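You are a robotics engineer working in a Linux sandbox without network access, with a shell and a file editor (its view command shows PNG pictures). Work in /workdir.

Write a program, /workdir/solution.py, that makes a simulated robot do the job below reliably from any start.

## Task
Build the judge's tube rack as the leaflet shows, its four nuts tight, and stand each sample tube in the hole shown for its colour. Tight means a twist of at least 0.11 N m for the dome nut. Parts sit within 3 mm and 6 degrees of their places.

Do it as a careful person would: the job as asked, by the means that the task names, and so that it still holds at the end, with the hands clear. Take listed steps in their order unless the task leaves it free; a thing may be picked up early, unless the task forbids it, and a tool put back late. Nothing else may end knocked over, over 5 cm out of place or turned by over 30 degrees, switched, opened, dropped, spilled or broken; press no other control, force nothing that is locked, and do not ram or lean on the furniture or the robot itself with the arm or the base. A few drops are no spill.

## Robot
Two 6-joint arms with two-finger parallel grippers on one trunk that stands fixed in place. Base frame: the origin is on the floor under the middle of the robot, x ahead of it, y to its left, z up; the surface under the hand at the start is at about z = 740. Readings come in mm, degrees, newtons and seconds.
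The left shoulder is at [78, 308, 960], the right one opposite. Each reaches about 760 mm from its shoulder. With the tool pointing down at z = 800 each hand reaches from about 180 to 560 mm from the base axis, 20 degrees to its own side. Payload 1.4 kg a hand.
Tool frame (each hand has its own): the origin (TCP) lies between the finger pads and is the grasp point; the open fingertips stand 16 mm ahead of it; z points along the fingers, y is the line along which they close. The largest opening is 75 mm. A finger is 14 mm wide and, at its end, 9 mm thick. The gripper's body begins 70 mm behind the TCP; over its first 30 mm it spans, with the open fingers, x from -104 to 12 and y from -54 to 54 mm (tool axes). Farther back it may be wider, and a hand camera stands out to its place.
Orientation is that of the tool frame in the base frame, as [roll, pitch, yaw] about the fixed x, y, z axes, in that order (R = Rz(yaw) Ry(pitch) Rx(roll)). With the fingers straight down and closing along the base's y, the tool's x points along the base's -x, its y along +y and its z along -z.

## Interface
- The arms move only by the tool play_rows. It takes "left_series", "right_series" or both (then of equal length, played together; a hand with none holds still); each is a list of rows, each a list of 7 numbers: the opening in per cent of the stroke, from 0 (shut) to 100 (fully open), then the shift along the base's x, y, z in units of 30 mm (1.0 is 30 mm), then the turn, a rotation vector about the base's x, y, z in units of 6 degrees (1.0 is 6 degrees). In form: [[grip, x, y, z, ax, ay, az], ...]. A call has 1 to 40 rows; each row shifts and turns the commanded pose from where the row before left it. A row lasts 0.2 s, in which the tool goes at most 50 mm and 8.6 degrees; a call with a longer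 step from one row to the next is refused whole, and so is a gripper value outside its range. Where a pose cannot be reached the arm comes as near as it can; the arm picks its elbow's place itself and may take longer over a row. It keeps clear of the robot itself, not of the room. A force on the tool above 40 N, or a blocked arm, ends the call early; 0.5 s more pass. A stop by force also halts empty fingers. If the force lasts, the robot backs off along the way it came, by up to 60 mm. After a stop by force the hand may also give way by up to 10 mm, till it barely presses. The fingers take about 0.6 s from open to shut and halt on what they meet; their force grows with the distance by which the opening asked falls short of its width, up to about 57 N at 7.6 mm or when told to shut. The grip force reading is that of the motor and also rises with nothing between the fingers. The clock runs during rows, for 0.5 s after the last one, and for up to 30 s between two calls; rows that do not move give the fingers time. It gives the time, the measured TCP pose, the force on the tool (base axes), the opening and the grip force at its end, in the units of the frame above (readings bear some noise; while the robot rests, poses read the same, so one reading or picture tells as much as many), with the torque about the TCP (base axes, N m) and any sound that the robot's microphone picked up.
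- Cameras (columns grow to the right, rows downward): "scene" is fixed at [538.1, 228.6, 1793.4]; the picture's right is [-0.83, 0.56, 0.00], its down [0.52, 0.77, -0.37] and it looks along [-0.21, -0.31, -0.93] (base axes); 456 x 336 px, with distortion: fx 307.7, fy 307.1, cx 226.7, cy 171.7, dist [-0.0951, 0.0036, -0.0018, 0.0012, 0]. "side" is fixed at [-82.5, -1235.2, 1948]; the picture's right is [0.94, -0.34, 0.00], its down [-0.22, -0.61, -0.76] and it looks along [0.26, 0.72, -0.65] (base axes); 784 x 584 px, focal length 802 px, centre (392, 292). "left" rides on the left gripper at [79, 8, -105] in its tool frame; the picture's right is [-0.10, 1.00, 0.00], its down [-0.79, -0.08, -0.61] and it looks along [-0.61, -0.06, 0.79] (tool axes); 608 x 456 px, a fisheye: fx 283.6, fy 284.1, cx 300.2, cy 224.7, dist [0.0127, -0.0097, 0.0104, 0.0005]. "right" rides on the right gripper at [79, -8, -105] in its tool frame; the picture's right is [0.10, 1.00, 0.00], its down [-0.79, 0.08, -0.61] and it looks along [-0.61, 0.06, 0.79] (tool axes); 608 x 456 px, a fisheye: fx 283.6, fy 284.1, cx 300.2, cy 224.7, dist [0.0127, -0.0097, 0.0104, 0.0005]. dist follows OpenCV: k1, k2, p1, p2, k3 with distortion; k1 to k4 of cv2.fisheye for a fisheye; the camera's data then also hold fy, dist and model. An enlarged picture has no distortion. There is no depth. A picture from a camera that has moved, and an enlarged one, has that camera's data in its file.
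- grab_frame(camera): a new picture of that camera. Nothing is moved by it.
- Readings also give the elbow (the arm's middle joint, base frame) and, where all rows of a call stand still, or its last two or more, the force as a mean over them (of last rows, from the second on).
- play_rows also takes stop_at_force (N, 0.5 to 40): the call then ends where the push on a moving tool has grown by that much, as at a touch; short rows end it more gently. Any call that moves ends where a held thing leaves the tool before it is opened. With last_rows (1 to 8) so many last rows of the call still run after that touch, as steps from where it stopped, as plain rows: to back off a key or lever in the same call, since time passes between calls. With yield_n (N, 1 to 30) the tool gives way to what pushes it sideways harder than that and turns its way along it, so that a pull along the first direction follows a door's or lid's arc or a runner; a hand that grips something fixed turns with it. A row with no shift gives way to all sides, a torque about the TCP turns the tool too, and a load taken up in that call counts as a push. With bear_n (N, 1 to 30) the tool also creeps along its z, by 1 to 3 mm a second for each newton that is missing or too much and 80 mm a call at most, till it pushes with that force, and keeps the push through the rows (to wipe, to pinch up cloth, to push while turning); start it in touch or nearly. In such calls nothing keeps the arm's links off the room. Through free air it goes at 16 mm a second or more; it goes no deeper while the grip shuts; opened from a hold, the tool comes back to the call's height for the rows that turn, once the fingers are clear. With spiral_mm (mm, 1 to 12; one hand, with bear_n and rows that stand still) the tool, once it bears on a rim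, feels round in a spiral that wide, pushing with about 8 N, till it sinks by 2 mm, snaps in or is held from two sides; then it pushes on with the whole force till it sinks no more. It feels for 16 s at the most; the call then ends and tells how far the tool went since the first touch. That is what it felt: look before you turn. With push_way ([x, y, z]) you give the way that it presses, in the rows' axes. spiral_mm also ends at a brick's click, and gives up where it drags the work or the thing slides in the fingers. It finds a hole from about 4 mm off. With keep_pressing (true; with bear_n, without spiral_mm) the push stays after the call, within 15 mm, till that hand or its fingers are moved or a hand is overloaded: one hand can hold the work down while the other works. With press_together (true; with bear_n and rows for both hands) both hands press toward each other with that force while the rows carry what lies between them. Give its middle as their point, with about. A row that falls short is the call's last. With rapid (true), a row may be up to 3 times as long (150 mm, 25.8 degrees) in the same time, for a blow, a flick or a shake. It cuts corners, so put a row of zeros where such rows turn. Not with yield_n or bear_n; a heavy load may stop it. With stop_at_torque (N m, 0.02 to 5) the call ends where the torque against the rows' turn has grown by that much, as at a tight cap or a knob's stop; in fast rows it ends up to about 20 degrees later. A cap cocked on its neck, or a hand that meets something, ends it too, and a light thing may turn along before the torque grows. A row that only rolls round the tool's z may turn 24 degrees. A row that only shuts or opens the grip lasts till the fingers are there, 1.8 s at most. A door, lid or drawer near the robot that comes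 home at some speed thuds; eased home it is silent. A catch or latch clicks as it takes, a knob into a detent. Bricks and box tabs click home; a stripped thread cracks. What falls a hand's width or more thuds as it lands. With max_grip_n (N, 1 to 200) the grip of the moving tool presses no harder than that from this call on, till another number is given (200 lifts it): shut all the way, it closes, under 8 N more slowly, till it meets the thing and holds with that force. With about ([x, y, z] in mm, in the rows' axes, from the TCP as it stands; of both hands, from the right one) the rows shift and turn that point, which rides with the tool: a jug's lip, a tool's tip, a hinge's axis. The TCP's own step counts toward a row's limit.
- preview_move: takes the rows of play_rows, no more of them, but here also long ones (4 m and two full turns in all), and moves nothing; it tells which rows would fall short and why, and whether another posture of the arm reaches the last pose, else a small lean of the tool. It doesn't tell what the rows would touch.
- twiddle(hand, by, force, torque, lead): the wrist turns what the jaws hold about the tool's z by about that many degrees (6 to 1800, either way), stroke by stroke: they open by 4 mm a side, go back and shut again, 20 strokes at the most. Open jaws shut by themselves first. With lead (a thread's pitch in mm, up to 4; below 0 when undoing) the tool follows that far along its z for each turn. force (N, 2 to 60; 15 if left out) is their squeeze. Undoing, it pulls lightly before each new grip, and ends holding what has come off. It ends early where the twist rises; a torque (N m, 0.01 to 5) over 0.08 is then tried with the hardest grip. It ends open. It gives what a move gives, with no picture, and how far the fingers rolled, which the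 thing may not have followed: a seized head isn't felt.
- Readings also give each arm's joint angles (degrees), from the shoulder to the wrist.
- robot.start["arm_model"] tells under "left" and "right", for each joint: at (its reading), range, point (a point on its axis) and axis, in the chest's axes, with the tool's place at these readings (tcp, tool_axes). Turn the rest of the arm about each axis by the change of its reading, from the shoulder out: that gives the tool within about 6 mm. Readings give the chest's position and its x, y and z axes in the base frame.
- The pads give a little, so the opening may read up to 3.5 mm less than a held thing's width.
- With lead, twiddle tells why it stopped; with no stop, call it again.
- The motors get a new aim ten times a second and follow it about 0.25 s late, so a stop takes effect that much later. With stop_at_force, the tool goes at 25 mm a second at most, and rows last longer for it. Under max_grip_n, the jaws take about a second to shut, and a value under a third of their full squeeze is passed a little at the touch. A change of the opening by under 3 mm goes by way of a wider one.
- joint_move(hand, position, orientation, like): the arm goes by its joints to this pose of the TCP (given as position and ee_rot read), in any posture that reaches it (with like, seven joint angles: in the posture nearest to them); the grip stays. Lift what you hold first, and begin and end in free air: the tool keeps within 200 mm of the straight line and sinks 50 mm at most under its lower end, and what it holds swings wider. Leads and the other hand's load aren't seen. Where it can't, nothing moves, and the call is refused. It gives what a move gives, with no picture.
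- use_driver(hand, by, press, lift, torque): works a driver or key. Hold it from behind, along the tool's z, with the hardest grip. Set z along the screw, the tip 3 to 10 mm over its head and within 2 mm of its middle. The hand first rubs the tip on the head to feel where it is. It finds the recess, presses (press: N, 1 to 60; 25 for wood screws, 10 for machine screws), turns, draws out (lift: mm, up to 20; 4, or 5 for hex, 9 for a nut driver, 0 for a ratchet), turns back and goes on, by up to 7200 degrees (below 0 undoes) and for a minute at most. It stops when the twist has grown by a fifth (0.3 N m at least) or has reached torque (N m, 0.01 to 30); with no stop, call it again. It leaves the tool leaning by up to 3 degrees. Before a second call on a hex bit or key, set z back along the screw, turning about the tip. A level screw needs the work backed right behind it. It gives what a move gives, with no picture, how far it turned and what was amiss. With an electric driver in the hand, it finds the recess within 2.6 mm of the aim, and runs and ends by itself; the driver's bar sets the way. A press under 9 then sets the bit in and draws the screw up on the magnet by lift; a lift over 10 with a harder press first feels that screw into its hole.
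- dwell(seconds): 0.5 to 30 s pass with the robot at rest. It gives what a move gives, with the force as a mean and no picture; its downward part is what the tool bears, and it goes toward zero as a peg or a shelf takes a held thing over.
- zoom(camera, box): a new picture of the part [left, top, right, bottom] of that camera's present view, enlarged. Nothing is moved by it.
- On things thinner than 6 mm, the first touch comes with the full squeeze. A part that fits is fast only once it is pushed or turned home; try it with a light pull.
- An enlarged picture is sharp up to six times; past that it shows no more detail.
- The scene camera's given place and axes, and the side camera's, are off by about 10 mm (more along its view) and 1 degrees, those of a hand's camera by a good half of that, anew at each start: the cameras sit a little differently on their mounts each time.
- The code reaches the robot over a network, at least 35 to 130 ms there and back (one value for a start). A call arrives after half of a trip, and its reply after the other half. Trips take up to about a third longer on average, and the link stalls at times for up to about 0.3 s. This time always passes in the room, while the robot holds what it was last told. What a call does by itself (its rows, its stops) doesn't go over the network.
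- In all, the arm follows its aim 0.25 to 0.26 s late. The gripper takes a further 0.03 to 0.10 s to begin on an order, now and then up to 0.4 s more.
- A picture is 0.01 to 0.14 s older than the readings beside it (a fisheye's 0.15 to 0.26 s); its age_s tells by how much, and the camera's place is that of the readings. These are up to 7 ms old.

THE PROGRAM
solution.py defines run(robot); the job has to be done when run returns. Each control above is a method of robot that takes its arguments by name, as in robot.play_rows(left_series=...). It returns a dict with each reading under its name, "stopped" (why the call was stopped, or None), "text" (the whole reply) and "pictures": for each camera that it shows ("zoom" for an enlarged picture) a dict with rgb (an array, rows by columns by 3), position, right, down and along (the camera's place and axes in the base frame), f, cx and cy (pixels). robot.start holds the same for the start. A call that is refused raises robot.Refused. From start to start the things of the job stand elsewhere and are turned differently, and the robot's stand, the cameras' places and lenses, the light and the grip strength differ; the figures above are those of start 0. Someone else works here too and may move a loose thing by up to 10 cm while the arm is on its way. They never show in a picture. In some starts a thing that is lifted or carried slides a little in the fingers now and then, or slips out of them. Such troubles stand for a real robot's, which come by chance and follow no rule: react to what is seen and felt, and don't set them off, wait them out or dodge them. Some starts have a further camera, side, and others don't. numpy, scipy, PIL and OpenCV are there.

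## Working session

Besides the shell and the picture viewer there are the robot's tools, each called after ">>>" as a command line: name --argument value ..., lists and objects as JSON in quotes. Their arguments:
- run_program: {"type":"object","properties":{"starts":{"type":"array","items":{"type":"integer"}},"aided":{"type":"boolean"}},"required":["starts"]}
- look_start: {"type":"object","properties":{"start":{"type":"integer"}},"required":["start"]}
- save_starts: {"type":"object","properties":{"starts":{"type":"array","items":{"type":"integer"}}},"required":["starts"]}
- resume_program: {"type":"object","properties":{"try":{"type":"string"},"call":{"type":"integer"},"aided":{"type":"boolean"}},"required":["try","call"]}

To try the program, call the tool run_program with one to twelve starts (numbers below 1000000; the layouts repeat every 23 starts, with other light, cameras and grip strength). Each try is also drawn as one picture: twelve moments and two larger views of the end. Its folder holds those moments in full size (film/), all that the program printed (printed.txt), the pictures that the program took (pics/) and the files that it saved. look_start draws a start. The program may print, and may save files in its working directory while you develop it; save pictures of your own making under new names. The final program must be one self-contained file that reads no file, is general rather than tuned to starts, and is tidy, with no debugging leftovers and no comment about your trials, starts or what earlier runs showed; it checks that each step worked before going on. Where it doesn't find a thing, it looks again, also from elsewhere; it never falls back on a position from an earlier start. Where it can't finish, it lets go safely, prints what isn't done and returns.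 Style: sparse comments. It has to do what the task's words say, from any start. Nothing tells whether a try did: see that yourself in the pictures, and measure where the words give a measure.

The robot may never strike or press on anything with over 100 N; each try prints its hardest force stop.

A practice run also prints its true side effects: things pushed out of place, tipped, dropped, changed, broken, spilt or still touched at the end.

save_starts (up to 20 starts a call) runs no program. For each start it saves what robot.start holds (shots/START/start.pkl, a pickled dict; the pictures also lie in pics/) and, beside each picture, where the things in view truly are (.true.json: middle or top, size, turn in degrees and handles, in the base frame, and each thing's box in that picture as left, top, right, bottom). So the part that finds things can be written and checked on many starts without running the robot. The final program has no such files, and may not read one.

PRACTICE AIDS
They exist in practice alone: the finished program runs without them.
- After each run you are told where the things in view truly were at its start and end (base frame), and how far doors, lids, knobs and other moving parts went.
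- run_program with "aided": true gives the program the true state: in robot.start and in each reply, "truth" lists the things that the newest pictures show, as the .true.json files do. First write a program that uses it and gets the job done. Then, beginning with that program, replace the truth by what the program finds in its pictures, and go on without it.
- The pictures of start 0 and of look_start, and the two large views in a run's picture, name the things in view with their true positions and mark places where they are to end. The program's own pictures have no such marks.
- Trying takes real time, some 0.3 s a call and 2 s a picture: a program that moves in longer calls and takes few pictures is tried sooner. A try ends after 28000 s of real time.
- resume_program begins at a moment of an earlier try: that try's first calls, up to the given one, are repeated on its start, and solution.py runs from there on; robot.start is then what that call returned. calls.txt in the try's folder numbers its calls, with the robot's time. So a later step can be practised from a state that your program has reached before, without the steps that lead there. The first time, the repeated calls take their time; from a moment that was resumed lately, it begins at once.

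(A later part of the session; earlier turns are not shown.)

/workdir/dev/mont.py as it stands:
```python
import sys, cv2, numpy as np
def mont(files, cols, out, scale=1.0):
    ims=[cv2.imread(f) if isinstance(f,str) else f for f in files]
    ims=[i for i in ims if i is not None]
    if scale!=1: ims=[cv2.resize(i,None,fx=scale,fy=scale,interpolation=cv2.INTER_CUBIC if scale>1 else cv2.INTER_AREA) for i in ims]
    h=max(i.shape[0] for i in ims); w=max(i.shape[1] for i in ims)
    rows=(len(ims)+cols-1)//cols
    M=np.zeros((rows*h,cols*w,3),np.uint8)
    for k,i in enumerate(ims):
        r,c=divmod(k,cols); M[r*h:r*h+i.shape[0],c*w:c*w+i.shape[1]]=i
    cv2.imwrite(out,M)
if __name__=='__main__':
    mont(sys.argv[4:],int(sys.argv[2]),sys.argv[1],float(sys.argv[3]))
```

```bash
cd /workdir; cat src/i_work.py
```

```text
# ---------------------------------------------------------------- looking round

VIEWS = {  # x, y, z, heading, lean, roll
    "left": [(340, 140, 950, 50, -15, 20), (270, 160, 960, -15, 25, -20), (250, -50, 925, 0, 25, -5),
             (470, -90, 955, 0, 35, -30), (530, 50, 930, 10, 30, 15), (460, 80, 985, -60, 25, 0),
             (500, 180, 945, -35, 50, 30), (550, 70, 940, -60, 40, 35), (390, 320, 965, -90, -20, 25),
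             (530, 440, 955, -30, 20, 15), (490, 430, 925, -45, 40, 5), (330, 460, 965, -65, 5, 15),
             (320, 460, 960, -35, 25, 30), (230, 460, 945, -20, 40, -5)],
    "right": [(470, -330, 935, 65, 35, 25), (360, -470, 950, 30, 50, -15), (440, -470, 930, 65, 15, -5),
              (470, -310, 930, 85, -20, -30), (420, -190, 940, 90, 25, -20), (510, -260, 940, 75, 40, -5),
              (510, -320, 1000, 55, 35, -35), (560, -140, 940, 65, 45, -30), (490, 40, 950, 25, 30, 30),
              (420, 40, 955, -10, 30, -35), (380, 30, 1020, 30, 25, 10), (360, 10, 935, 55, 45, 15),
              (260, 30, 945, -5, 30, -25), (270, -110, 935, 0, 30, 15)]}


class Lost(Trouble):
    """A thing is not where it was thought to be."""


def parking(hand):
    return frame((270, 470 * hand.side, 990), facing(hand.side * 30 * DEG))


def look_round(hand, offset):
    pictures = []
    for view in VIEWS[hand.name]:
        with contextlib.suppress(Trouble):
            hand.swing([hand.joints(frame(view[:3] + offset, facing(*np.array(view[3:]) * DEG)))], still=3)
            pictures.append(hand.look())
    hand.swing([hand.joints(parking(hand))])
    return pictures


def locate_resting(picture, pose, outline, reach):
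    """Fits the outline of a thing that rests on level ground."""
    ground = frame(pose[:3, 3])
    score, moved = locate(picture, [ground], moved_outline(outline, inv(ground) @ pose), reach, (4, 4, 0.5, 0.1, 0.1, 15), ground)
    return score, moved @ inv(ground) @ pose


def examine_part(hand, part, scene):
    """Looks closely at a small part, to tell what it is and how it rests."""
    picture = mask_hand(hand.zoom(part.middle, 38))
    grounds = {scene.ground(point) for point in corners(frame(part.middle), 9, 9)}
    found = []
    for lying in (part.lying, not part.lying):
        for z in grounds:
            place = picture.at_height(picture.project(np.r_[part.middle[:2], scene.ground(part.middle)]), z)
            for kind, (_, pose) in guesses([picture], place, 8.75, lying).items():
                score, pose = locate_resting(picture, pose, OUTLINES[kind], 1)
                found.append((score + 0.06 * (kind != "short") - 0.05 * lying, kind, pose))
        score, kind, pose = max(found, key=lambda option: option[0])
        if score > 0.72:
            break
    if score < 0.55:
        raise Lost("a small part is not where it was")
    part.kind, part.pose, part.examined = kind, pose, True


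def examine_slab(hand, slab, load=None):
    """Measures anew where the rack or a loose plate is."""
    picture = mask_hand(hand.look())
    if load is not None:
        picture.hide(apply(picture.tool, load))
    resting = flat((*slab.place[:2], BASE_TOP if slab.kind == "base" else slab.place[2]), yaw_of(slab.pose))
    deeper = unit(slab.place - picture.pose[:3, 3])
    near = [(4, [shifted(resting, deeper * depth)]) for depth in (0, -4, 4, -9, 9)]
    far = [(20, [shifted(resting @ flat((0, 0, 0), (a + b) * DEG), deeper * depth) for b in (-4, 0, 4)])
           for a in (0, -12, 12) for depth in (0, -12, 12)]
    best = (0, None)
    for trials, enough in ((near, 0.68), (far, 0.33)):
        best = max([best] + [locate(picture, poses, slab.outline, reach, (3 * reach, 3 * reach, 3, 0.7, 0.7, reach), resting)
                             for reach, poses in trials], key=lambda found: found[0])
        if best[0] > enough:
            slab.pose = best[1]
            return
    raise Lost(f"the {slab.kind} is not where it was")


def examine_tube(hand, tube):
    picture = mask_hand(hand.zoom(apply(tube.pose, EZ * 105), 30))
    score, tube.pose = locate_resting(tube.channel(picture), tube.pose, tube.outline, 8)
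    if score < 0.35:
        raise Lost("a tube is not where it was")


def examine_held(picture, thing, held):
    """Measures how a thing sits in the fingers. Returns its pose in the tool's axes."""
    pose, view = picture.tool @ held, thing.channel(picture)
    if thing.kind == "plate":
        score, fitted = locate(view, [pose], thing.outline, 2, (2, 2, 1.5, 2, 2, 1.5), pose)
    else:
        deeper = unit(pose[:3, 3] - picture.pose[:3, 3])
        score, fitted = max((locate(view, [shifted(pose, deeper * d)], thing.outline, 2, (1.5, 1.5, 1.5, 1.2, 1.2, 8))
                             for d in (0, -2, 2)), key=lambda found: found[0])
    return inv(picture.tool) @ fitted if score > 0.5 else held


def examine_tip(picture, tip, load):
    """By how much a rod's tip is off from where the rack's outline puts it."""
    picture = copy.copy(picture)
    picture.free = picture.free.copy()
    picture.hide(apply(picture.tool, load))
    score, fitted = locate(picture, [frame(tip)], tip_outline, 2.5, (2, 2, 0.7, 0.1, 0.1, 0.1), frame(tip))
    return (fitted[:3, 3] - tip) * (score > 0.5)


def examine_seat(hand, rack, part):
    """Whether a part is seen in its place on the rack, and the pose that it has there."""
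    pose = rack.pose @ part.pose
    if part.kind == "plate":
        score, fitted = locate(mask_hand(hand.look()), [pose], OUTLINES["slab"], 2, (2, 2, 4, 3, 3, 1), pose)
        return score > 0.35 and abs(apply(inv(pose) @ fitted, RODS)[:, 2]).max() < 4, fitted
    picture = mask_hand(hand.zoom(apply(pose, EZ * (105 if part.kind == "tube" else SIZES[part.kind][0] / 2)), 30))
    if part.kind == "nut":
        trials = [pose @ flat(EZ * z, a * DEG) for a in range(0, 60, 10) for z in (0.5, 2.5, 4.5)]
        score, fitted = locate(picture, trials, part.outline, 1.5, (1, 1, 1.5, 2, 2, 10))
    else:
        score, fitted = locate(part.channel(picture), [pose], part.outline, 5 if part.kind == "tube" else 2, (2, 2, 1, 1, 1, 1), pose)
    return score > 0.45, fitted


# ---------------------------------------------------------------- picking and placing

def clear_above(hand, M, relief, opening, load=None, least=0):
    """The lowest pose above a given one that has room all round, or else the highest in reach."""
    found = M
    for height in range(10, 260, 10):
        cost, q = posture_cost(hand, shifted(M, EZ * height))
        if cost == np.inf:
            break
        found = shifted(M, EZ * height)
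        if height >= least and clearance(hand, q, relief, opening, load, found) == MARGINS[0]:
            break
    return found


def short_of(hand, M):
    return hand.tool[2, 3] - M[2, 3]


PECKS = [[(0, 0), (1.5, 0), (-1.5, 0), (0, 3)], [(0, 0), (0, 1.5), (0, -1.5), (3, 0), (-3, 0)], [(0, 0), (2, 2), (-2, -2), (0, 0)]]


class Spanner:
    """A hand that stands over a nut of the rack to turn it, between a first and a last heading."""
    SIXTH, HEIGHT = 60 * DEG, 4

    def __init__(self, hand, rack, nut, first, last):
        self.hand, self.rack, self.nut, self.first, self.last = hand, rack, nut, first, last
        self.heading, self.lead, self.floor = first, np.zeros(3), None

    def pose(self, heading, height=HEIGHT):
        foot = apply(self.rack.pose, self.nut.place)
        return nut_grip(foot if self.floor is None else np.r_[foot[:2], self.floor], heading, height)

    def settle(self):
        """Lowers the open fingers round the nut, and feels for the plate with them. Returns how far off it is."""
        hand = self.hand
        hand.glide(self.pose(self.heading, 25))
        hand.trim(self.pose(self.heading, 25), 1.0, 2)
        hand.onward(self.pose(self.heading, -6), 8, 3)
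        off = short_of(hand, self.pose(self.heading, 0))
        self.floor = apply(self.rack.pose, self.nut.place)[2] + np.clip(off + 0.7, -3, 5)
        hand.glide(self.pose(self.heading), 10)
        return off

    def arc(self, opening, end, pace, push=0, **options):
        """Sets the fingers and swings to a heading, with the command pushed down beyond the nut."""
        hand = self.hand
        hand.grip = opening
        shares = eased(int(abs(end - self.heading) / (pace * DEG)) + 1)
        poses = [shifted(hand.as_read(hand.joints(self.pose(a))), self.lead - push * EZ)
                 for a in self.heading + (end - self.heading) * shares]
        stopped = hand.play([hand.aim] + poses, 1, rapid=pace > 8, **options)
        self.heading = end + wrap(yaw_of(hand.tool) - np.pi - end - 1.5) + 1.5 if stopped else end
        self.lead *= not stopped
        return stopped

    def shift(self, heading):
        """Takes a new grip on the flats that are next to a heading, inside the swing."""
        sixths = (heading - self.heading) / self.SIXTH
        return self.arc(NUT_GAP, self.heading + self.SIXTH * np.trunc(sixths + 0.02 * np.sign(sixths)), 18)

    def stroke(self):
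        """Turns the nut on with a light grip. Returns why the arm stopped, if it did."""
        start, miss = self.heading, self.hand.tool[:3, 3] - self.pose(self.heading)[:3, 3]
        push = 2 if 1.5 < self.nut.turns < 7.5 else 3.5
        stopped = self.arc(0, self.last, 8, push, max_grip_n=20, stop_at_torque=0.1)
        self.nut.turns += (start - self.heading) / (2 * np.pi)
        self.lead -= miss / 2 * (not stopped)
        return stopped

    def twist(self, count):
        twists = [self.hand.twist]
        while len(twists) < count:
            self.hand.play([], 1)
            twists.append(self.hand.twist)
        return np.mean(twists)

    def tighten(self, idle):
        """Turns the nut with the hardest grip, leaning on the rack so that it stays. Returns whether the nut got tight."""
        tight, first = False, self.heading
        self.hand.fingers(0, 200, 3)
        while not tight and self.heading - 3 * DEG > max(self.last, first - 30 * DEG):
            if self.arc(0, self.heading - 3 * DEG, 6, 7):
                raise Trouble("the arm was stopped")
            tight = self.twist(1) - idle > 0.17 and self.twist(4) - idle > 0.2
        self.arc(0, self.heading + 1.5 * DEG, 6)
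        return tight


class Worker:
    def __init__(self, robot):
        self.hands = [Hand(robot, name) for name in ("left", "right")]
        self.scene, self.calibration = Scene(), Calibration(self.hands)
        self.surveys = 0
        self.hand = self.thing = self.held = self.gripped = self.rough = None

    @property
    def load(self):
        """Points on the held thing in the tool's axes. The heavy base is given room to sag."""
        if self.thing is None:
            return None
        return apply(self.held, box_points((-82, -50, -35), (82, 37, 0), 12) if self.thing.kind == "base" else self.thing.body)

    def carry(self, stopped=None):
        """Checks that a move ran to its end, and that what the hand held is still in it."""
        if self.thing and self.hand.opening < max(self.gripped - 4, self.gripped / 3):
            kind, self.thing = self.thing.kind, None
            raise Lost(f"a {kind} slipped out of the fingers")
        if stopped:
            raise Trouble("the arm was stopped")

    def rise(self, hand, least=0):
        relief = self.scene.relief(self.thing)
        self.carry(hand.glide(clear_above(hand, hand.tool, relief, max(hand.grip, hand.opening), self.load, least)))

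    def go(self, hand, M):
        self.carry(travel(hand, M, self.scene.relief(self.thing), self.load))

    def park(self, hand):
        if not hand.parked:
            self.rise(hand)
            self.go(hand, parking(hand))
            hand.parked = True

    def use(self, hand):
        for other in self.hands:
            if other is not hand:
                self.park(other)
        self.hand, hand.parked = hand, False

    def survey(self):
        """Looks over the table with both hands' cameras, from a little elsewhere each time."""
        for hand in self.hands:
            if self.scene.rack:
                self.park(hand)
            hand.grip, hand.parked = STROKE, True
            hand.swing([hand.joints(parking(hand))])
        offset = turn(EZ * 2.4 * self.surveys) @ np.array([22, 0, 12]) * (self.surveys > 0)
        pictures = [picture for hand in self.hands for picture in look_round(hand, offset)]
        self.surveys += 1
        self.take_in(pictures)

    def take_in(self, pictures):
        if self.scene.rack:
            self.scene.take_in_slabs([mask_hand(picture) for picture in pictures])
        else:
            self.calibration.begin(pictures)
            self.calibration.refine(pictures, self.scene.take_in_slabs(pictures), 10)
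        if self.scene.rack:
            self.scene.take_in_rest(pictures)

    def view(self, point):
        hand, M = plan_view(self.scene, self.hands, point)
        self.use(hand)
        hand.grip = 50
        self.go(hand, M)
        hand.play([], 1)
        return hand

    def examine(self, hand, thing):
        if thing.kind in ("base", "plate"):
            examine_slab(hand, thing)
        elif thing.kind == "tube":
            examine_tube(hand, thing)
        else:
            examine_part(hand, thing, self.scene)

    def pick(self, plan):
        """Picks a thing up. Returns False if a closer look calls for another plan."""
        thing, hand, hold = plan.thing, plan.hand, plan.hold
        self.use(hand)
        hand.grip = plan.pick.opening
        over = clear_above(hand, plan.pick.pose @ hold.tool, self.scene.relief(), hand.grip, least=60)
        self.go(hand, over)
        hand.play([], 1)
        before = copy.copy(thing)
        self.examine(hand, thing)
        if (thing.kind, thing.lying) != (before.kind, before.lying) or norm(thing.middle - before.middle) > 12:
            return False
        near = [pose for pose in hold.poses(thing) if apart(pose, plan.pick.pose)[1] < 32 * DEG]
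        stance = best_stance(hand, hold.tool, near, self.scene.relief(thing), [hand.grip])
        if stance.pose is None:
            return False
        grasp = stance.pose @ hold.tool
        self.carry(hand.glide(shifted(grasp, over[:3, 3] - (plan.pick.pose @ hold.tool)[:3, 3]), still=0))
        self.carry(hand.glide(shifted(grasp, EZ * 22)))
        hand.trim(shifted(grasp, EZ * 22), 1.0)
        self.carry(hand.onward(grasp, still=2))
        hand.trim(grasp, 0.7, 2)
        if short_of(hand, grasp) > 3.5:
            raise Trouble("the fingers met something on their way down")
        self.held = inv(hand.tool) @ stance.pose
        if thing.kind in SIZES:
            self.held[1, 3] = inv(hold.tool)[1, 3]
        if abs(grasp[2, 1]) > 0.1:
            hand.onward(shifted(grasp, -3 * EZ))
        hand.fingers(0, hold.force)
        if not max(-3.8, -hold.width / 2) < hand.opening - hold.width < 3 + 2 * hold.rough:
            hand.fingers(stance.opening)
            thing.examined = False
            raise Trouble(f"the fingers missed the {thing.kind}")
        self.thing, self.gripped, self.rough = thing, hand.opening, hold.rough
        self.scene.loose = [other for other in self.scene.loose if other is not thing]
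        self.rise(hand, 20)
        return True

    def let_go(self, opening):
        self.hand.fingers(opening)
        thing, self.thing = self.thing, None
        return thing

    def stance(self, goal):
        return goal.stance(self.hand, inv(self.held), self.gripped + 1, self.rough and self.thing.lying)

    def hover(self, goal, height):
        """Brings the held thing over its goal, measuring both. Returns the stance there."""
        hand, rack, kind = self.hand, self.scene.rack, goal.kind
        stance = self.stance(goal)
        if stance.pose is None:
            raise Trouble(f"the {kind} cannot reach its place in this grip")
        spin = inv(goal.pose) @ stance.pose
        aim = shifted(stance.pose @ inv(self.held), EZ * height)
        if apart(hand.tool, aim)[0] > 25:
            self.go(hand, clear_above(hand, aim, self.scene.relief(self.thing), hand.opening, self.load))
        for _ in range(3 * (kind != "base")):
            aim = shifted(goal.pose @ spin @ inv(self.held), EZ * height)
            self.carry(hand.glide(aim, still=2))
            hand.trim(aim, 1.5, 1)
            self.carry(hand.play([], 1))
            if goal.on_rack:
                examine_slab(hand, rack, self.load)
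            stance.pose = goal.pose @ spin
            if not self.rough:
                length = SIZES[kind][0] if kind in SIZES else 0
                middle = apply(hand.tool @ self.held, EZ * (length - 7 if kind == "tube" else length / 2 - 8))
                picture = mask_hand(hand.zoom(middle, length / 2 + 18 if kind in SMALL else 25) if length else hand.look())
                self.held = examine_held(picture, self.thing, self.held)
                if goal.on_rack and kind in SMALL:
                    tip = apply(rack.pose, np.r_[goal.local[:2, 3], ROD_TIP])
                    stance.pose = shifted(stance.pose, examine_tip(picture, tip, self.load))
            length, angle = apart(hand.tool @ self.held, shifted(stance.pose, EZ * height))
            if length < 6 and angle < 4 * DEG:
                break
        return stance

    def put_down(self, goal):
        """Sets the held thing down on the table."""
        hand = self.hand
        stance = self.hover(goal, 15)
        end = shifted(stance.pose @ inv(self.held), EZ * (stance.drop - 0.5))
        self.carry(hand.glide(end, 10, 2) if goal.kind == "base" else hand.onward(end, 6, 2))
        thing = self.let_go(stance.opening)
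        thing.pose = stance.pose
        if thing.kind != "base":
            self.scene.loose.append(thing)
        self.rise(hand, 50)
        hand.play([], 1)
        self.examine(hand, thing)

    def seek(self, goal):
        """Pecks about the held thing's way in till it enters. Returns the stance over its seat."""
        hand, nut = self.hand, goal.kind == "nut"
        entry = {"plate": ROD_TIP + 4, "tube": 60}.get(goal.kind, ROD_TIP) - goal.local[2, 3]
        depth, entered, blocked = (6, -2.5, -np.inf) if nut else (9, -5.5, -np.inf)
        for offsets in PECKS:
            stance = self.hover(goal, entry + 14)
            centre = stance.pose
            for offset in offsets:
                stance.pose = centre @ frame((*offset, 0))
                mouth = shifted(stance.pose @ inv(self.held), EZ * entry)
                hand.trim(shifted(mouth, EZ * 3.5), 0.7)
                self.carry(hand.onward(shifted(mouth, -EZ * depth), 5, 3))
                height = short_of(hand, mouth)
                blocked = max(blocked, height)
                if height < entered or (nut and height < blocked - 2):
                    return stance
                self.carry(hand.glide(shifted(mouth, EZ * 4), 10))
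        raise Trouble(f"the {goal.kind} does not go in")

    def thread_on(self, goal):
        """Lowers the held thing over a rod or into a hole of the rack, and lets go."""
        hand, rack = self.hand, self.scene.rack
        stance = self.seek(goal)
        if goal.kind != "nut":
            self.carry(hand.onward(shifted(stance.pose @ inv(self.held), EZ * (stance.drop + 1)), 10, 2))
        part = Thing(goal.kind, goal.local)
        part.colour = self.let_go(stance.opening).colour
        rack.parts.append(part)
        self.rise(hand, 30)
        hand.play([], 1)
        if not examine_seat(hand, rack, part)[0]:
            self.confirm(part)

    def confirm(self, part):
        """Looks at a part of the rack from elsewhere, and strikes it off if it is not there."""
        rack = self.scene.rack
        top = SIZES[part.kind][0] if part.kind in SIZES else 0
        hand = self.view(apply(rack.pose, part.place + EZ * top))
        examine_slab(hand, rack)
        if not examine_seat(hand, rack, part)[0]:
            rack.parts.remove(part)
            raise Lost(f"a {part.kind} is not in its place")

    def screw_down(self, nut):
        """Turns a nut stroke by stroke till it seats, and tightens it."""
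        rack = self.scene.rack
        hand, first, last = plan_strokes(self.scene, self.hands, nut)
        if hand is None:
            raise Trouble("no hand can turn a nut")
        spanner = Spanner(hand, rack, nut, first, last)
        self.use(hand)
        hand.grip = NUT_GAP
        self.go(hand, clear_above(hand, spanner.pose(first), self.scene.relief(), NUT_GAP, least=30))
        hand.play([], 1)
        examine_slab(hand, rack)
        there, pose = examine_seat(hand, rack, nut)
        if not there:
            return self.confirm(nut)
        spanner.heading = first - (first - yaw_of(pose)) % spanner.SIXTH
        if spanner.settle() > 7:
            raise Trouble("the fingers met a nut on their way down")
        idle = []
        for count in range(1, 36):
            seated = spanner.stroke()
            if not 12 < hand.opening < 18:
                hand.fingers(NUT_GAP)
                return self.confirm(nut)
            idle += [hand.twist] * (not seated)
            self.carry(spanner.shift(first))
            if seated or count % 5 == 0:
                examine_slab(hand, rack)
            if seated and nut.turns > 4.5:
                nut.tight = spanner.tighten(np.median(idle + [0.03]))
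                self.carry(spanner.shift(spanner.heading if nut.tight else first))
            if nut.tight:
                self.rise(hand, 30)
                hand.play([], 1)
                examine_slab(hand, rack)
                return self.confirm(nut) if not examine_seat(hand, rack, nut)[0] else None
        raise Trouble("a nut does not seat")
```

```bash
cd /workdir; cat src/j_job.py; cat dev/x_run.py dev/x_dev.py dev/x_common.py dev/x_head.py dev/go.py dev/t_tmp.py dev/t_lib.py
```

```text
# ---------------------------------------------------------------- the job

class Job(Worker):
    def __init__(self, robot):
        super().__init__(robot)
        self.stale, self.sited = True, False

    def wanted_pairs(self):
        """The loose things that could go onto the rack next, each with its seat."""
        kind, seats = self.scene.rack.open_seats()
        things = sorted((thing for thing in self.scene.loose if thing.kind == kind), key=lambda thing: thing.place[0])
        return [(thing, seat) for seat in seats for thing in things
                if kind != "tube" or thing.colour == self.scene.colours[norm(HOLES - seat, axis=1).argmin()]]

    def follow_lead(self):
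        """Looks closely at a small part of doubtful kind, or at something that may be one."""
        scene = self.scene
        doubtful = [thing for thing in scene.loose if thing.kind in SMALL and not thing.examined]
        surplus = [thing for thing in doubtful if sum(other.kind == thing.kind for other in scene.loose) > scene.wanted(thing.kind)]
        if scene.rack.open_seats()[0] not in SMALL or not doubtful + scene.leads:
            raise Lost(f"no {scene.rack.open_seats()[0]} is to be seen")
        thing = (sorted(surplus or doubtful, key=lambda thing: thing.score) + scene.leads)[0]
        scene.leads = [lead for lead in scene.leads if lead is not thing]
        try:
            examine_part(self.view(thing.middle), thing, scene)
        except Trouble:
            scene.loose = [other for other in scene.loose if other is not thing]
        else:
            if thing not in scene.loose:
                scene.loose.append(thing)

    def move(self, plan):
        picked = self.pick(plan)
        if picked:
            (self.thread_on if plan.goal.on_rack else self.put_down)(plan.goal)
        return picked

    def advance(self):
        """Does the next thing that is to be done. Returns False if nothing is left."""
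        scene = self.scene
        if self.stale:
            self.survey()
            if not scene.rack or not scene.colours:
                raise Lost("the base or the leaflet is not to be seen")
            self.stale = False
        elif not self.sited:
            plan = plan_site(scene, self.hands)
            self.sited = not plan.hand or self.move(plan)
        elif any(part.kind == "nut" and not part.tight for part in scene.rack.parts):
            self.screw_down(next(part for part in scene.rack.parts if part.kind == "nut" and not part.tight))
        elif not scene.rack.open_seats()[1]:
            return False
        elif not self.wanted_pairs():
            self.follow_lead()
        else:
            plan = plan_part(scene, self.hands, self.wanted_pairs())
            if not plan.hand:
                raise Lost(f"no {scene.rack.open_seats()[0]} can be reached")
            self.move(plan)
        return True

    def recover(self, trouble):
        """Frees the hand after a step that went wrong."""
        hand = self.hand
        self.stale = self.stale or isinstance(trouble, Lost)
        if hand and not hand.parked:
            hand.shunned.append((hand.q, 1.0))
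            self.rise(hand, 20)
        if self.thing:
            for spot in free_spots(self.scene, self.hands, self.thing):
                goal = Goal(self.scene, self.thing, spot)
                if self.stance(goal).pose is not None:
                    return self.put_down(goal)

    def work(self):
        setbacks, trouble, most = 0, None, 0
        while setbacks < 6:
            try:
                if trouble:
                    trouble, last = None, trouble
                    self.recover(last)
                elif not self.advance():
                    break
            except Trouble as error:
                trouble, setbacks = error, setbacks + 1
                print("Setback:", error)
            built = sum(1 + part.tight for part in self.scene.rack.parts) if self.scene.rack else 0
            if built > most:
                most, setbacks = built, 0
        for hand in self.hands:
            self.park(hand)
        print("Still to do:", self.scene.rack.open_seats()[0])


def run(robot):
    Job(robot).work()
LIMIT, TROUBLES, SURVEYS, SHORT = 65, 10, 4, True
class _Robot:
    def __init__(s, r): s._r, s.start, s.Refused, s.n = r, r.start, r.Refused, 0; s.seen = {}
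    def __getattr__(s, k):
        f = getattr(s._r, k)
        def call(**a):
            s.n += 1; r = f(**a)
            if 'time' in r: _now[0] = r['time']
            if k == 'play_rows':
                for l in r['text'].split('\n'):
                    if 'sound' in l or 'heard' in l or 'out of reach' in l: log('TEXT', l[:200])
            if r.get('truth') and 'pictures' in r and k != 'play_rows':
                pickle.dump((_now[0], r['truth']), open('truth.pkl', 'ab'))
            return r
        return call
def _lean(M): return np.degrees(np.arccos(-M[2, 2]))
_move, _advance, _recover, _take_in = Job.move, Job.advance, Job.recover, Job.take_in
def _mv(self, p):
    log('PLAN', p.thing.kind, p.thing.colour or '', 'lying' * bool(p.thing.lying), p.thing.place.round(), p.hand.name, 'lean %.0f' % _lean(p.hold.tool), 'rough' * p.hold.rough, 'cost %.1f' % p.cost, '->', 'rack' * p.goal.on_rack, p.goal.local[:3, 3].round(), 'drop', p.end.drop)
    return _move(self, p)
_k = [0]
_t0 = time.time(); _troubles = [0]
class _Quit(BaseException): pass
def _limit(self):
    if time.time() - _t0 > LIMIT * 60 or _troubles[0] > TROUBLES or self.surveys > SURVEYS: raise _Quit()
def _adv(self):
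    _k[0] += 1; checkpoint(self, 'c%d' % _k[0]); log('STEP', _k[0], 'calls', _robot[0].n, 'parts', len(self.scene.rack.parts) if self.scene.rack else None, 'wall %.0f' % (time.time() - _t0))
    _limit(self)
    return _advance(self)
def _rec(self, t):
    _troubles[0] += 1
    log('TROUBLE', type(t).__name__, t, '@', '>'.join(f.name for f in traceback.extract_tb(t.__traceback__) if f.name[0] != '_')); _limit(self); return _recover(self, t)
def _ti(self, pics):
    _take_in(self, pics); sc = self.scene
    log('SURVEY', [p.number for p in pics[:1] if hasattr(p, 'number')], sc.complete(), sc.rack and (sc.rack.place.round(), round(yaw_of(sc.rack.pose) / DEG)), sc.colours, ' '.join('%s%.0f(%.0f,%.0f)' % (t.kind[0], 100 * t.score, *t.place[:2]) for t in sc.loose), '|', ' '.join('%s%.0f(%.0f,%.0f)' % (t.kind[0], 100 * t.score, *t.place[:2]) for t in sc.leads))
Job.move, Job.advance, Job.recover, Job.take_in = _mv, _adv, _rec, _ti
def run(robot):
    robot = _robot[0] = _Robot(robot)
    if RESUME == 'survey': job = from_survey(robot, Job, START); job.stale = False
    elif RESUME: job = restore(robot, RESUME); upgrade(job, robot)
    else: job = Job(robot)
    if SHORT and START % 2: STEPS[4] = ('nut', RODS[1:3] + EZ * 60)
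    try: job.work()
    except _Quit: log('QUIT'); print('quit')
    except Exception: log('CRASH', traceback.format_exc()); print('crash')
    log('END calls', robot.n, 'cpu %.0f' % time.process_time(), 'wall %.0f' % (time.time() - _t0))
def upgrade(job, robot):
    job.__class__ = Job; fresh = Job(robot); fresh.stale = False; fresh.sited = True
    for o, f in [(job, fresh), (job.scene, fresh.scene)] + list(zip(job.hands, fresh.hands)) + [(t, Thing('short', np.eye(4))) for t in job.scene.loose + job.scene.leads + ([job.scene.rack] + job.scene.rack.parts if job.scene.rack else [])]:
        for k, v in f.__dict__.items(): o.__dict__.setdefault(k, v)
    if job.scene.table is None: job.scene.table = getattr(job.scene, 'area', None)
import sys, types, os, traceback
_mod = sys.modules.setdefault(__name__, types.ModuleType(__name__))
_out = open('log.txt', 'a'); _n = [0]; _now = [0.0]
def log(*a):
    _flush()
    print('%5.0f' % _now[0], *a, file=_out, flush=True)
def _who(k=2):
    f = sys._getframe(k); names = []
    while f and len(names) < 2:
        if not f.f_code.co_name.startswith(('_', '<', 'locate')): names.append(f.f_code.co_name)
        f = f.f_back
    return '.'.join(names[::-1])
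_locate = locate; _fits = []
def locate(picture, poses, outline, reach, spread, expected=None):
    score, pose = _locate(picture, poses, outline, reach, spread, expected)
    key = (_who(), getattr(picture, 'number', -1))
    if _fits and _fits[0][0] != key: _flush()
    _fits.append((key, score, pose, poses[0] if expected is None else expected, picture, outline))
    if len(_fits) == 1: _fits.append(None)
    best = max((f for f in _fits if f), key=lambda f: f[1])
    if best[2] is pose: _fits[1] = None; _drawn[0] = draw(picture, [(pose, outline)])
    return score, pose
_drawn = [None]
def _flush():
    if not _fits: return
    all_ = [f for f in _fits if f]; key, score, pose, ref, picture, outline = max(all_, key=lambda f: f[1]); _fits.clear(); _n[0] += 1
    log(' fit%03d' % _n[0], key[0], 'pic%d' % key[1], '%.2f' % score, (unstep(inv(ref) @ pose) / (1, 1, 1, DEG, DEG, DEG)).round(1), ' '.join('%.0f' % (100 * f[1]) for f in all_[:16]) if len(all_) > 1 else '')
    os.makedirs('fits', exist_ok=True); cv2.imwrite('fits/%03d.jpg' % _n[0], _drawn[0])
_picture = Hand.picture
def _pic(self, data):
    p = _picture(self, data); os.makedirs('shots', exist_ok=True); p.number = len(os.listdir('shots'))
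    pickle.dump(slim(p) | dict(rgb=cv2.imencode('.png', p.rgb)[1]), open('shots/%d.pkl' % p.number, 'wb')); return p
Hand.picture = _pic
_read = Hand.read
def _rd(self, reply):
    _read(self, reply); _now[0] = reply['time']
    if hasattr(self, 'aim'):
        log('  ', self.name[0], _who(3), self.tool[:3, 3].round(1), 'lag', (self.reading[:3, 3] - getattr(self, '_goal', self.aim)[:3, 3]).round(1), 'F', self.force.round(0), 'M', *reply[self.name + '_moment'], 'yaw %.0f' % (yaw_of(self.tool) / DEG), 'op', self.opening, (reply['stopped'] or '')[:70])
Hand.read = _rd
_rows = Hand.rows
def _rw(self, poses):
    self._goal = poses[-1]; return _rows(self, poses)
Hand.rows = _rw
class _P(pickle.Pickler):
    def persistent_id(self, o):
        if o is _robot[0]: return 'robot'
        if isinstance(o, type) and o.__module__ == __name__: return 'class ' + o.__name__
class _U(pickle.Unpickler):
    def persistent_load(self, k): return _robot[0] if k == 'robot' else globals()[k[6:]]
_robot = [None]
def checkpoint(job, name):
    job.calibration.sightings = []
    for h in job.hands:
        h.reply = {k: v for k, v in h.reply.items() if k != 'pictures'}
        if h.lens is not None: h.lens.rgb = h.lens.free = None; h.lens.cache = {}
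    _P(open(f'{name}.pkl', 'wb')).dump(job); log('CHECKPOINT', name, 'time', _now[0], 'cpu %.0f' % time.process_time())
def restore(robot, path):
    _robot[0] = robot; return _U(open(path, 'rb')).load()
def from_survey(robot, cls, n):
    _robot[0] = robot; job = cls(robot); hands, _ = load_state(f'/workdir/runs/019_start{n}/state.pkl', robot)
    for h, g in zip(job.hands, hands): h.__dict__.update({k: v for k, v in g.__dict__.items() if k in ('slack', 'grip', 'reading', 'q', 'aim', 'opening')}); h.parked = True
    pics = [fat(d, job.hands) for d in pickle.load(open(f'/workdir/runs/019_start{n}/log.pkl', 'rb'))]
    for h in job.hands: h.lens = copy.copy(next(p for p in pics if p.hand is h))
    job.surveys = 1; job.take_in(pics); return job
START = int(os.getcwd().split('start')[-1].split('_')[0]) if 'start' in os.getcwd() else 0
import pickle, time
np.set_printoptions(precision=2, suppress=True, linewidth=160)
def truths(r, name):
    t = r['truth']; out = {}
    for v in (t.values() if isinstance(t, dict) else [t]):
        for o in (v['things'] if isinstance(v, dict) else v):
            if name in o['name']: out[tuple(o['centre'])] = o
    return list(out.values())
def save_state(name, hands, **more):
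    pickle.dump(dict(hands=[{k: v for k, v in h.__dict__.items() if k not in ('robot', 'model')} | {'scaled': h.model.scaled} for h in hands], **more), open(name, 'wb'))
def load_state(name, robot):
    d = pickle.load(open(name, 'rb')); hands = [Hand(robot, n) for n in ('left', 'right')]
    for h, s in zip(hands, d['hands']):
        s = dict(s); h.model.set(s.pop('scaled')); h.__dict__.update(s)
    return hands, d
def slim(p):
    return dict(rgb=p.rgb, focal=p.focal, centre=p.centre, lens=p.lens, pose=p.pose, q=p.q, causes=p.causes, hand=p.hand.name, opening=p.opening, tool=p.tool)
def fat(d, hands=None):
    data = dict(rgb=d['rgb'], f=d['focal'][0], fy=d['focal'][1], cx=d['centre'][0], cy=d['centre'][1], position=d['pose'][:3, 3], right=d['pose'][:3, 0], down=d['pose'][:3, 1], along=d['pose'][:3, 2])
    if d['lens'] is not None: data.update(model='fisheye', dist=d['lens'][:4][::-1])
    p = Picture(data); p.q, p.causes, p.opening, p.tool = d['q'], d['causes'], d['opening'], d['tool']
    if hands:
        p.hand = hands[d['hand'] == 'right']; p.tool = p.hand.model.frames(p.q, p.causes)[6]; p.pose = p.tool @ p.hand.model.mount
    return p
def draw(p, items, scale=1):
    im = cv2.resize(p.rgb[:, :, ::-1], None, fx=scale, fy=scale, interpolation=cv2.INTER_CUBIC)
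    for pose, outline in items:
        rows = seen_from(p, pose, outline)
        if not len(rows): continue
        uv, _ = lay_over(p, pose, rows)
        for u, ok in zip(uv, p.shows(uv)):
            cv2.circle(im, np.int32(np.clip((u + .5) * scale - .5, -999, 9999) * 16), 12, (0, 0, 255) if ok else (255, 200, 0), -1, cv2.LINE_AA, 4)
    return im
LOG = []
def note(tag, p):
    LOG.append(slim(p) | dict(tag=tag)); pickle.dump(LOG, open('log.pkl', 'wb')); return p
def say(tag, h):
    r = h.reply; n = h.name
    print(tag, 't%.0f' % r['time'], h.tool[:3, 3].round(1), 'F', h.force, 'M', r[n + '_moment'], 'op', h.opening, r[n + '_grip_force'], r['stopped'] or '')
def refit(h, pose, outline, tag='fit', spread=(8, 8, 3, .7, .7, 3), window=5):
    h.play([], 1); f = mask_hand(note(tag, h.look()))
    new, info = fit(f, pose, outline, spread, window)
    print(tag, unstep(inv(pose) @ new) / (1, 1, 1, DEG, DEG, DEG), np.round(support(f, new, outline), 2)); return new, f
def basic_relief(st):
    r = Relief()
    for k, M in st['marks']:
        r.block(apply(M, SLAB[:, :3]), M[2, 3])
        if k == 'base':
            for c in RODS: r.post(apply(M, c), 3, 819)
    r.block(grid((270, 410), (-265, -100)), 860); r.block(grid((730, 1000), (-60, 390)), 1050)
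    return r
RESUME=None; BASE=0
"""go.py [survey | RUN STEP]: builds the logging solution; prints the call to resume from."""
import sys,os,re,subprocess
os.chdir('/workdir'); a=sys.argv[1:]; res=None
if a==['survey']: res='survey'
elif a:
    res=f'/workdir/runs/{a[0]}/c{a[1]}.pkl'; log=open(f'runs/{a[0]}/log.txt').read()
    m=re.search(rf'STEP {a[1]} calls (\d+)',log)
    if m:
        base=re.search(r'BASE = (\d+)',open(f'runs/{a[0]}/solution.py').read()); call=int(base.group(1))+int(m.group(1))
    else: call=int(a[2])
    print('resume',a[0],'call',call)
open('dev/x_head.py','w').write(f'RESUME = {res!r}\nBASE = {call if len(a)>1 else 60 if a else 0}\n')
subprocess.run('python3 dev/build.py dev/x_head.py dev/x_common.py dev/x_dev.py dev/x_run.py',shell=True)
from t_lib import *
import re
cases=pickle.load(open('cases.pkl','rb'))
HR=np.vstack([circle_edge(c,-9,10,0) for c in HOLES]); RIM=rectangle_edge(74,29,0,0)
def mixed(rows,camera,t=4):
    rows=rows.copy(); f=faces_camera(rows,camera); rows[f,2]-=t; rows[f,9]=1; return rows
def mh(camera): return mixed(np.vstack([RIM,HR[unit(camera-HR[:,:3])[:,2]>.4]]),camera)
def mh0(camera): return np.vstack([mixed(RIM,camera),slab_outline(HR[unit(camera-HR[:,:3])[:,2]>.4],camera,4)])
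V={'mrim':lambda c:mixed(RIM,c),'mh':mh,'mh0':mh0}
if len(sys.argv)==1:
  for s,f,n,lean,pose in cases:
    p=mask_hand(shot(f'032_start{s}',n)); line=f'{s}:{f} L{lean} '
    for name,o in V.items():
        deeper=unit(pose[:3,3]-p.pose[:3,3])
        best=max((locate(p,[shifted(pose,d)],o,4,(12,12,3,.7,.7,4),pose) for d in [deeper*k for k in (0,-4,4,-9,9)]+[pose[:3,0]*k for k in (-7,7)]),key=lambda x:x[0])
        line+=f'| {name} {best[0]:.2f} '+' '.join('%4.1f'%v for v in unstep(inv(pose)@best[1])[:3])
    print(line)
import sys; sys.path.insert(0,'/workdir/dev')
exec(open('/workdir/dev/S.py').read()); exec(open('/workdir/dev/x_common.py').read())
from mont import mont
def shot(run,n):
    d=pickle.load(open(f'/workdir/runs/{run}/shots/{n}.pkl','rb')); d['rgb']=cv2.imdecode(d['rgb'],1); return fat(d)
class U(pickle.Unpickler):
    def persistent_load(s,k): return None if k=='robot' else globals()[k[6:]]
def job_at(run,k): return U(open(f'/workdir/runs/{run}/c{k}.pkl','rb')).load()
def show(ims,cols,scale=1): mont(ims,cols,'/workdir/dev/v.png',scale)
```

```bash
cd /workdir; cp -r src /tmp/src_032; cat dev/ed.py dev/build.py dev/par.sh dev/t_plan.py; ls runs | tail -20; cat runs/033_start*/printed.txt | tail -12; grep -h "examine_seat" runs/032_start40/log.txt | head -30
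```

```text
def sub(path, old, new):
    path='/workdir/src/'+path; s=open(path).read(); assert s.count(old)==1, (path, old[:40], s.count(old)); open(path,'w').write(s.replace(old,new))
def cut(path, start, end, new):
    path='/workdir/src/'+path; s=open(path).read(); i=s.index(start); j=s.index(end,i) if end else len(s); open(path,'w').write(s[:i]+new+s[j:])
import glob,sys,os
os.chdir('/workdir')
s=''.join(open(f).read() for f in sorted(glob.glob('src/*.py')))
open('dev/S.py','w').write(s)
for t in sys.argv[1:]: s+='\n\n'+open(t).read()
open('solution.py','w').write(s)
export OMP_NUM_THREADS=1 OPENBLAS_NUM_THREADS=1; (python3 $1 23 26 27 28 30 35 > o1.txt 2>&1 &  python3 $1 36 37 38 40 42 45 > o2.txt 2>&1; wait); cat o1.txt o2.txt
from T import *
import sys
def scene(n):
    sc,scaled=pickle.load(open(f'scene{n}.pkl','rb')); hands=fake_hands()
    for h,s in zip(hands,scaled): h.model.set(s)
    return sc,hands
def lean(M): return np.degrees(np.arccos(-M[2,2]))
def simulate(n,sc,hands):
    t0=time.time(); job=Job(FakeRobot(0)); job.scene=sc; job.hands=hands
    out='%d (%.0f,%.0f) c%.1f'%(n,*sc.rack.place[:2],site_costs(hands,sc.relief(sc.rack),sc.rack.pose[None])[0][0])
    p=plan_site(sc,hands)
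    if p.hand: sc.rack.pose=p.goal.pose; out+=' -> (%.0f,%.0f,%.0f) %s c%.1f'%(*sc.rack.place[:2],yaw_of(sc.rack.pose)/DEG,p.hand.name[0],p.cost)
    out+=' t%.0f'%(time.time()-t0); last=None
    while sc.rack.open_seats()[1]:
        kind,seats=sc.rack.open_seats()
        if kind!=last: out+=' '+kind+':'; last=kind
        pairs=job.wanted_pairs()
        if not pairs: out+=' -'; sc.rack.parts.append(Thing(kind,frame(seats[0]))); continue
        p=plan_part(sc,hands,pairs)
        if not p.hand:
            t=pairs[0][0]; out+=' X(%.0f,%.0f)'%tuple(t.place[:2]); sc.loose.remove(t); sc.rack.parts.append(Thing(kind,frame(seats[0]))); continue
        out+=' %s%.0f/%.0f'%(p.hand.name[0],lean(p.hold.tool),p.cost)
        if p.goal.on_rack:
            sc.loose.remove(p.thing); part=Thing(kind,p.goal.local); sc.rack.parts.append(part)
            if kind=='nut':
                h,a,b=plan_strokes(sc,hands,part); out+='[%s%.0f]'%(h.name[0] if h else 'X',(a-b)/DEG)
        else: out+='>'; p.thing.pose=p.end.pose; k=out.count(">")
        if out.count(">")>9: break
    print(out,'t%.0f'%(time.time()-t0),flush=True)
if __name__=='__main__':
  for n in map(int,sys.argv[1:]): simulate(n,*scene(n))
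028_start26
029_start26
030_start26
031_start26
032_start46
032_start47
032_start48
032_start50
032_start51
032_start53
032_start55
032_start58
032_start59
032_start61
032_start63
032_start68
033_start23
033_start26
033_start27
033_start28grep: runs/032_start40/log.txt: No such file or directory
```

```bash
cd /workdir; ls runs/033_start23 runs/032_start47 | head -60; cat runs/033_start23/printed.txt | tail; grep -h "examine_seat" runs/032_start47/log.txt | head -30; cat dev/T.py; ls dev
```

```text
runs/032_start47:
c1.pkl
c10.pkl
c11.pkl
c12.pkl
c13.pkl
c14.pkl
c15.pkl
c16.pkl
c17.pkl
c18.pkl
c19.pkl
c2.pkl
c20.pkl
c21.pkl
c22.pkl
c23.pkl
c24.pkl
c3.pkl
c4.pkl
c5.pkl
c6.pkl
c7.pkl
c8.pkl
c9.pkl
calls.txt
film
film.png
fits
log.txt
pics
printed.txt
shots
solution.py

runs/033_start23:
calls.txt
film
film.png
log.txt
pics
printed.txt
shots
solution.py
touch.pkl
  194  fit010 thread_on.examine_seat pic35 0.77 [ 0.6  1.4  0.1  0.1  0.2 -0. ] 
  234  fit015 thread_on.examine_seat pic39 0.77 [ 0.4  0.3  0.7  0.6  0.2 -0. ] 
  275  fit020 thread_on.examine_seat pic43 0.72 [ 1.   0.7 -0.1  0.3  0.2 -0. ] 
  319  fit028 thread_on.examine_seat pic49 0.73 [-0.1  0.   0.6  0.   0.  -0. ] 
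  356  fit032 thread_on.examine_seat pic53 0.84 [ 0.   0.6 -0.4  0.1  0.1 -0.2] 
  394  fit037 thread_on.examine_seat pic57 0.78 [-0.2  0.5 -0.6  0.1 -0.4  0. ] 
  428  fit042 thread_on.examine_seat pic61 0.77 [-1.   1.3 -0.8 -0.1 -0.7 -0. ] 
  462  fit047 thread_on.examine_seat pic65 0.76 [ 0.1 -0.1  0.   0.2 -0.2  0. ] 
  500  fit052 thread_on.examine_seat pic69 0.78 [-0.   1.1 -0.8  0.4  0.1  0. ] 
  557  fit057 thread_on.examine_seat pic74 0.66 [ 0.7  1.  -0.5 -1.4  0.   0.1] 
  626  fit065 thread_on.examine_seat pic80 0.76 [-0.4  1.6  3.  -0.8  1.  39.7] 
  637  fit067 screw_down.examine_seat pic82 0.72 [-2.  -0.8  4.8 -2.2  0.7 46.8] 
  838  fit072 screw_down.examine_seat pic87 0.74 [ 1.5 -0.7  3.3  0.3  0.4  5.7] 
  879  fit080 thread_on.examine_seat pic93 0.78 [-0.7  0.7  3.6 -1.3  0.6 18.5] 
  896  fit082 screw_down.examine_seat pic95 0.86 [ 1.2  0.9  4.8  0.4 -0.8 11.8] 
 1077  fit087 screw_down.examine_seat pic100 0.82 [ 1.   1.4  1.9 -0.7 -0.2 39.1] 
 1119  fit091 thread_on.examine_seat pic104 0.67 [ 0.2  0.4 -1.  -0.3  0.2  0. ] 
 1171  fit095 thread_on.examine_seat pic108 0.72 [ 1.  -1.7 -1.6  0.8 -0.2 -0. ] 
 1214  fit099 thread_on.examine_seat pic112 0.66 [-0.4  0.7 -0.9 -0.5 -0.   0. ] 
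 1257  fit103 thread_on.examine_seat pic116 0.69 [ 1.6 -0.7 -1.2  1.7  0.1 -0. ] 
 1296  fit107 thread_on.examine_seat pic120 0.76 [-1.1  0.3 -0.1 -0.1 -0.5  0. ] 
 1335  fit111 thread_on.examine_seat pic124 0.77 [ 0.5  0.4 -1.2 -0.5  0.   0. ] 
exec(open('/workdir/dev/S.py').read()); exec(open('/workdir/dev/x_common.py').read())
from mont import mont
class FakeRobot:
    def __init__(s,n): s.start=pickle.load(open(f'/workdir/shots/{n%23}/start.pkl','rb'))
def fake_hands(n=0):
    r=FakeRobot(n); return [Hand(r,x) for x in ('left','right')]
S.py
T.py
build.py
cal0.pkl
cal0.py
cal1.pkl
cal1.py
cal23.pkl
cal26.pkl
cal27.pkl
cal28.pkl
cal30.pkl
cal35.pkl
cal36.pkl
cal37.pkl
cal38.pkl
cal40.pkl
cal42.pkl
cal45.pkl
cal7.pkl
cases.pkl
ed.py
fing0.py
fing1.py
geo0.py
geo1.py
geo2.py
go.py
hand0.py
hand1.py
kin0.py
lay.py
leaf23.png
leaf26.png
leaf27.png
leaf28.png
leaf30.png
leaf35.png
leaf36.png
leaf37.png
leaf38.png
leaf40.png
leaf42.png
leaf45.png
lg.sh
lib0.py
m.png
m1.png
m13.png
m15.png
m2.png
m3.png
m9.png
mont.py
mos23.png
mos26.png
mos27.png
mos28.png
mos30.png
mos35.png
mos36.png
mos37.png
mos38.png
mos40.png
mos42.png
mos45.png
o1.txt
o2.txt
par.sh
rows23.pkl
rows26.pkl
rows27.pkl
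rows28.pkl
rows30.pkl
rows36.pkl
scaled1.pkl
scaled13.pkl
scaled15.pkl
scaled2.pkl
scaled9.pkl
scene23.pkl
scene26.pkl
scene27.pkl
scene28.pkl
scene30.pkl
scene35.pkl
scene36.pkl
scene37.pkl
scene38.pkl
scene40.pkl
scene42.pkl
scene45.pkl
state1.pkl
state13.pkl
state15.pkl
state2.pkl
t_board.py
t_boot.py
t_cal.py
t_fits.py
t_geo.py
t_lay.py
t_leaf.py
t_lib.py
t_mem.py
t_mos.py
t_parts.py
t_plan.py
t_rod.py
t_scene.py
t_small.py
t_tmp.py
t_tmp2.py
t_v.py
t_views.py
t_views2.py
t_w.py
tab.py
v.png
vis0.py
x_a.py
x_b.py
x_c.py
x_common.py
x_d.py
x_dev.py
x_e.py
x_f.py
x_g.py
x_h.py
x_head.py
x_i.py
x_j.py
x_k.py
x_l.py
x_m.py
x_n.py
x_o.py
x_p.py
x_parts.py
x_run.py
x_survey.py
```

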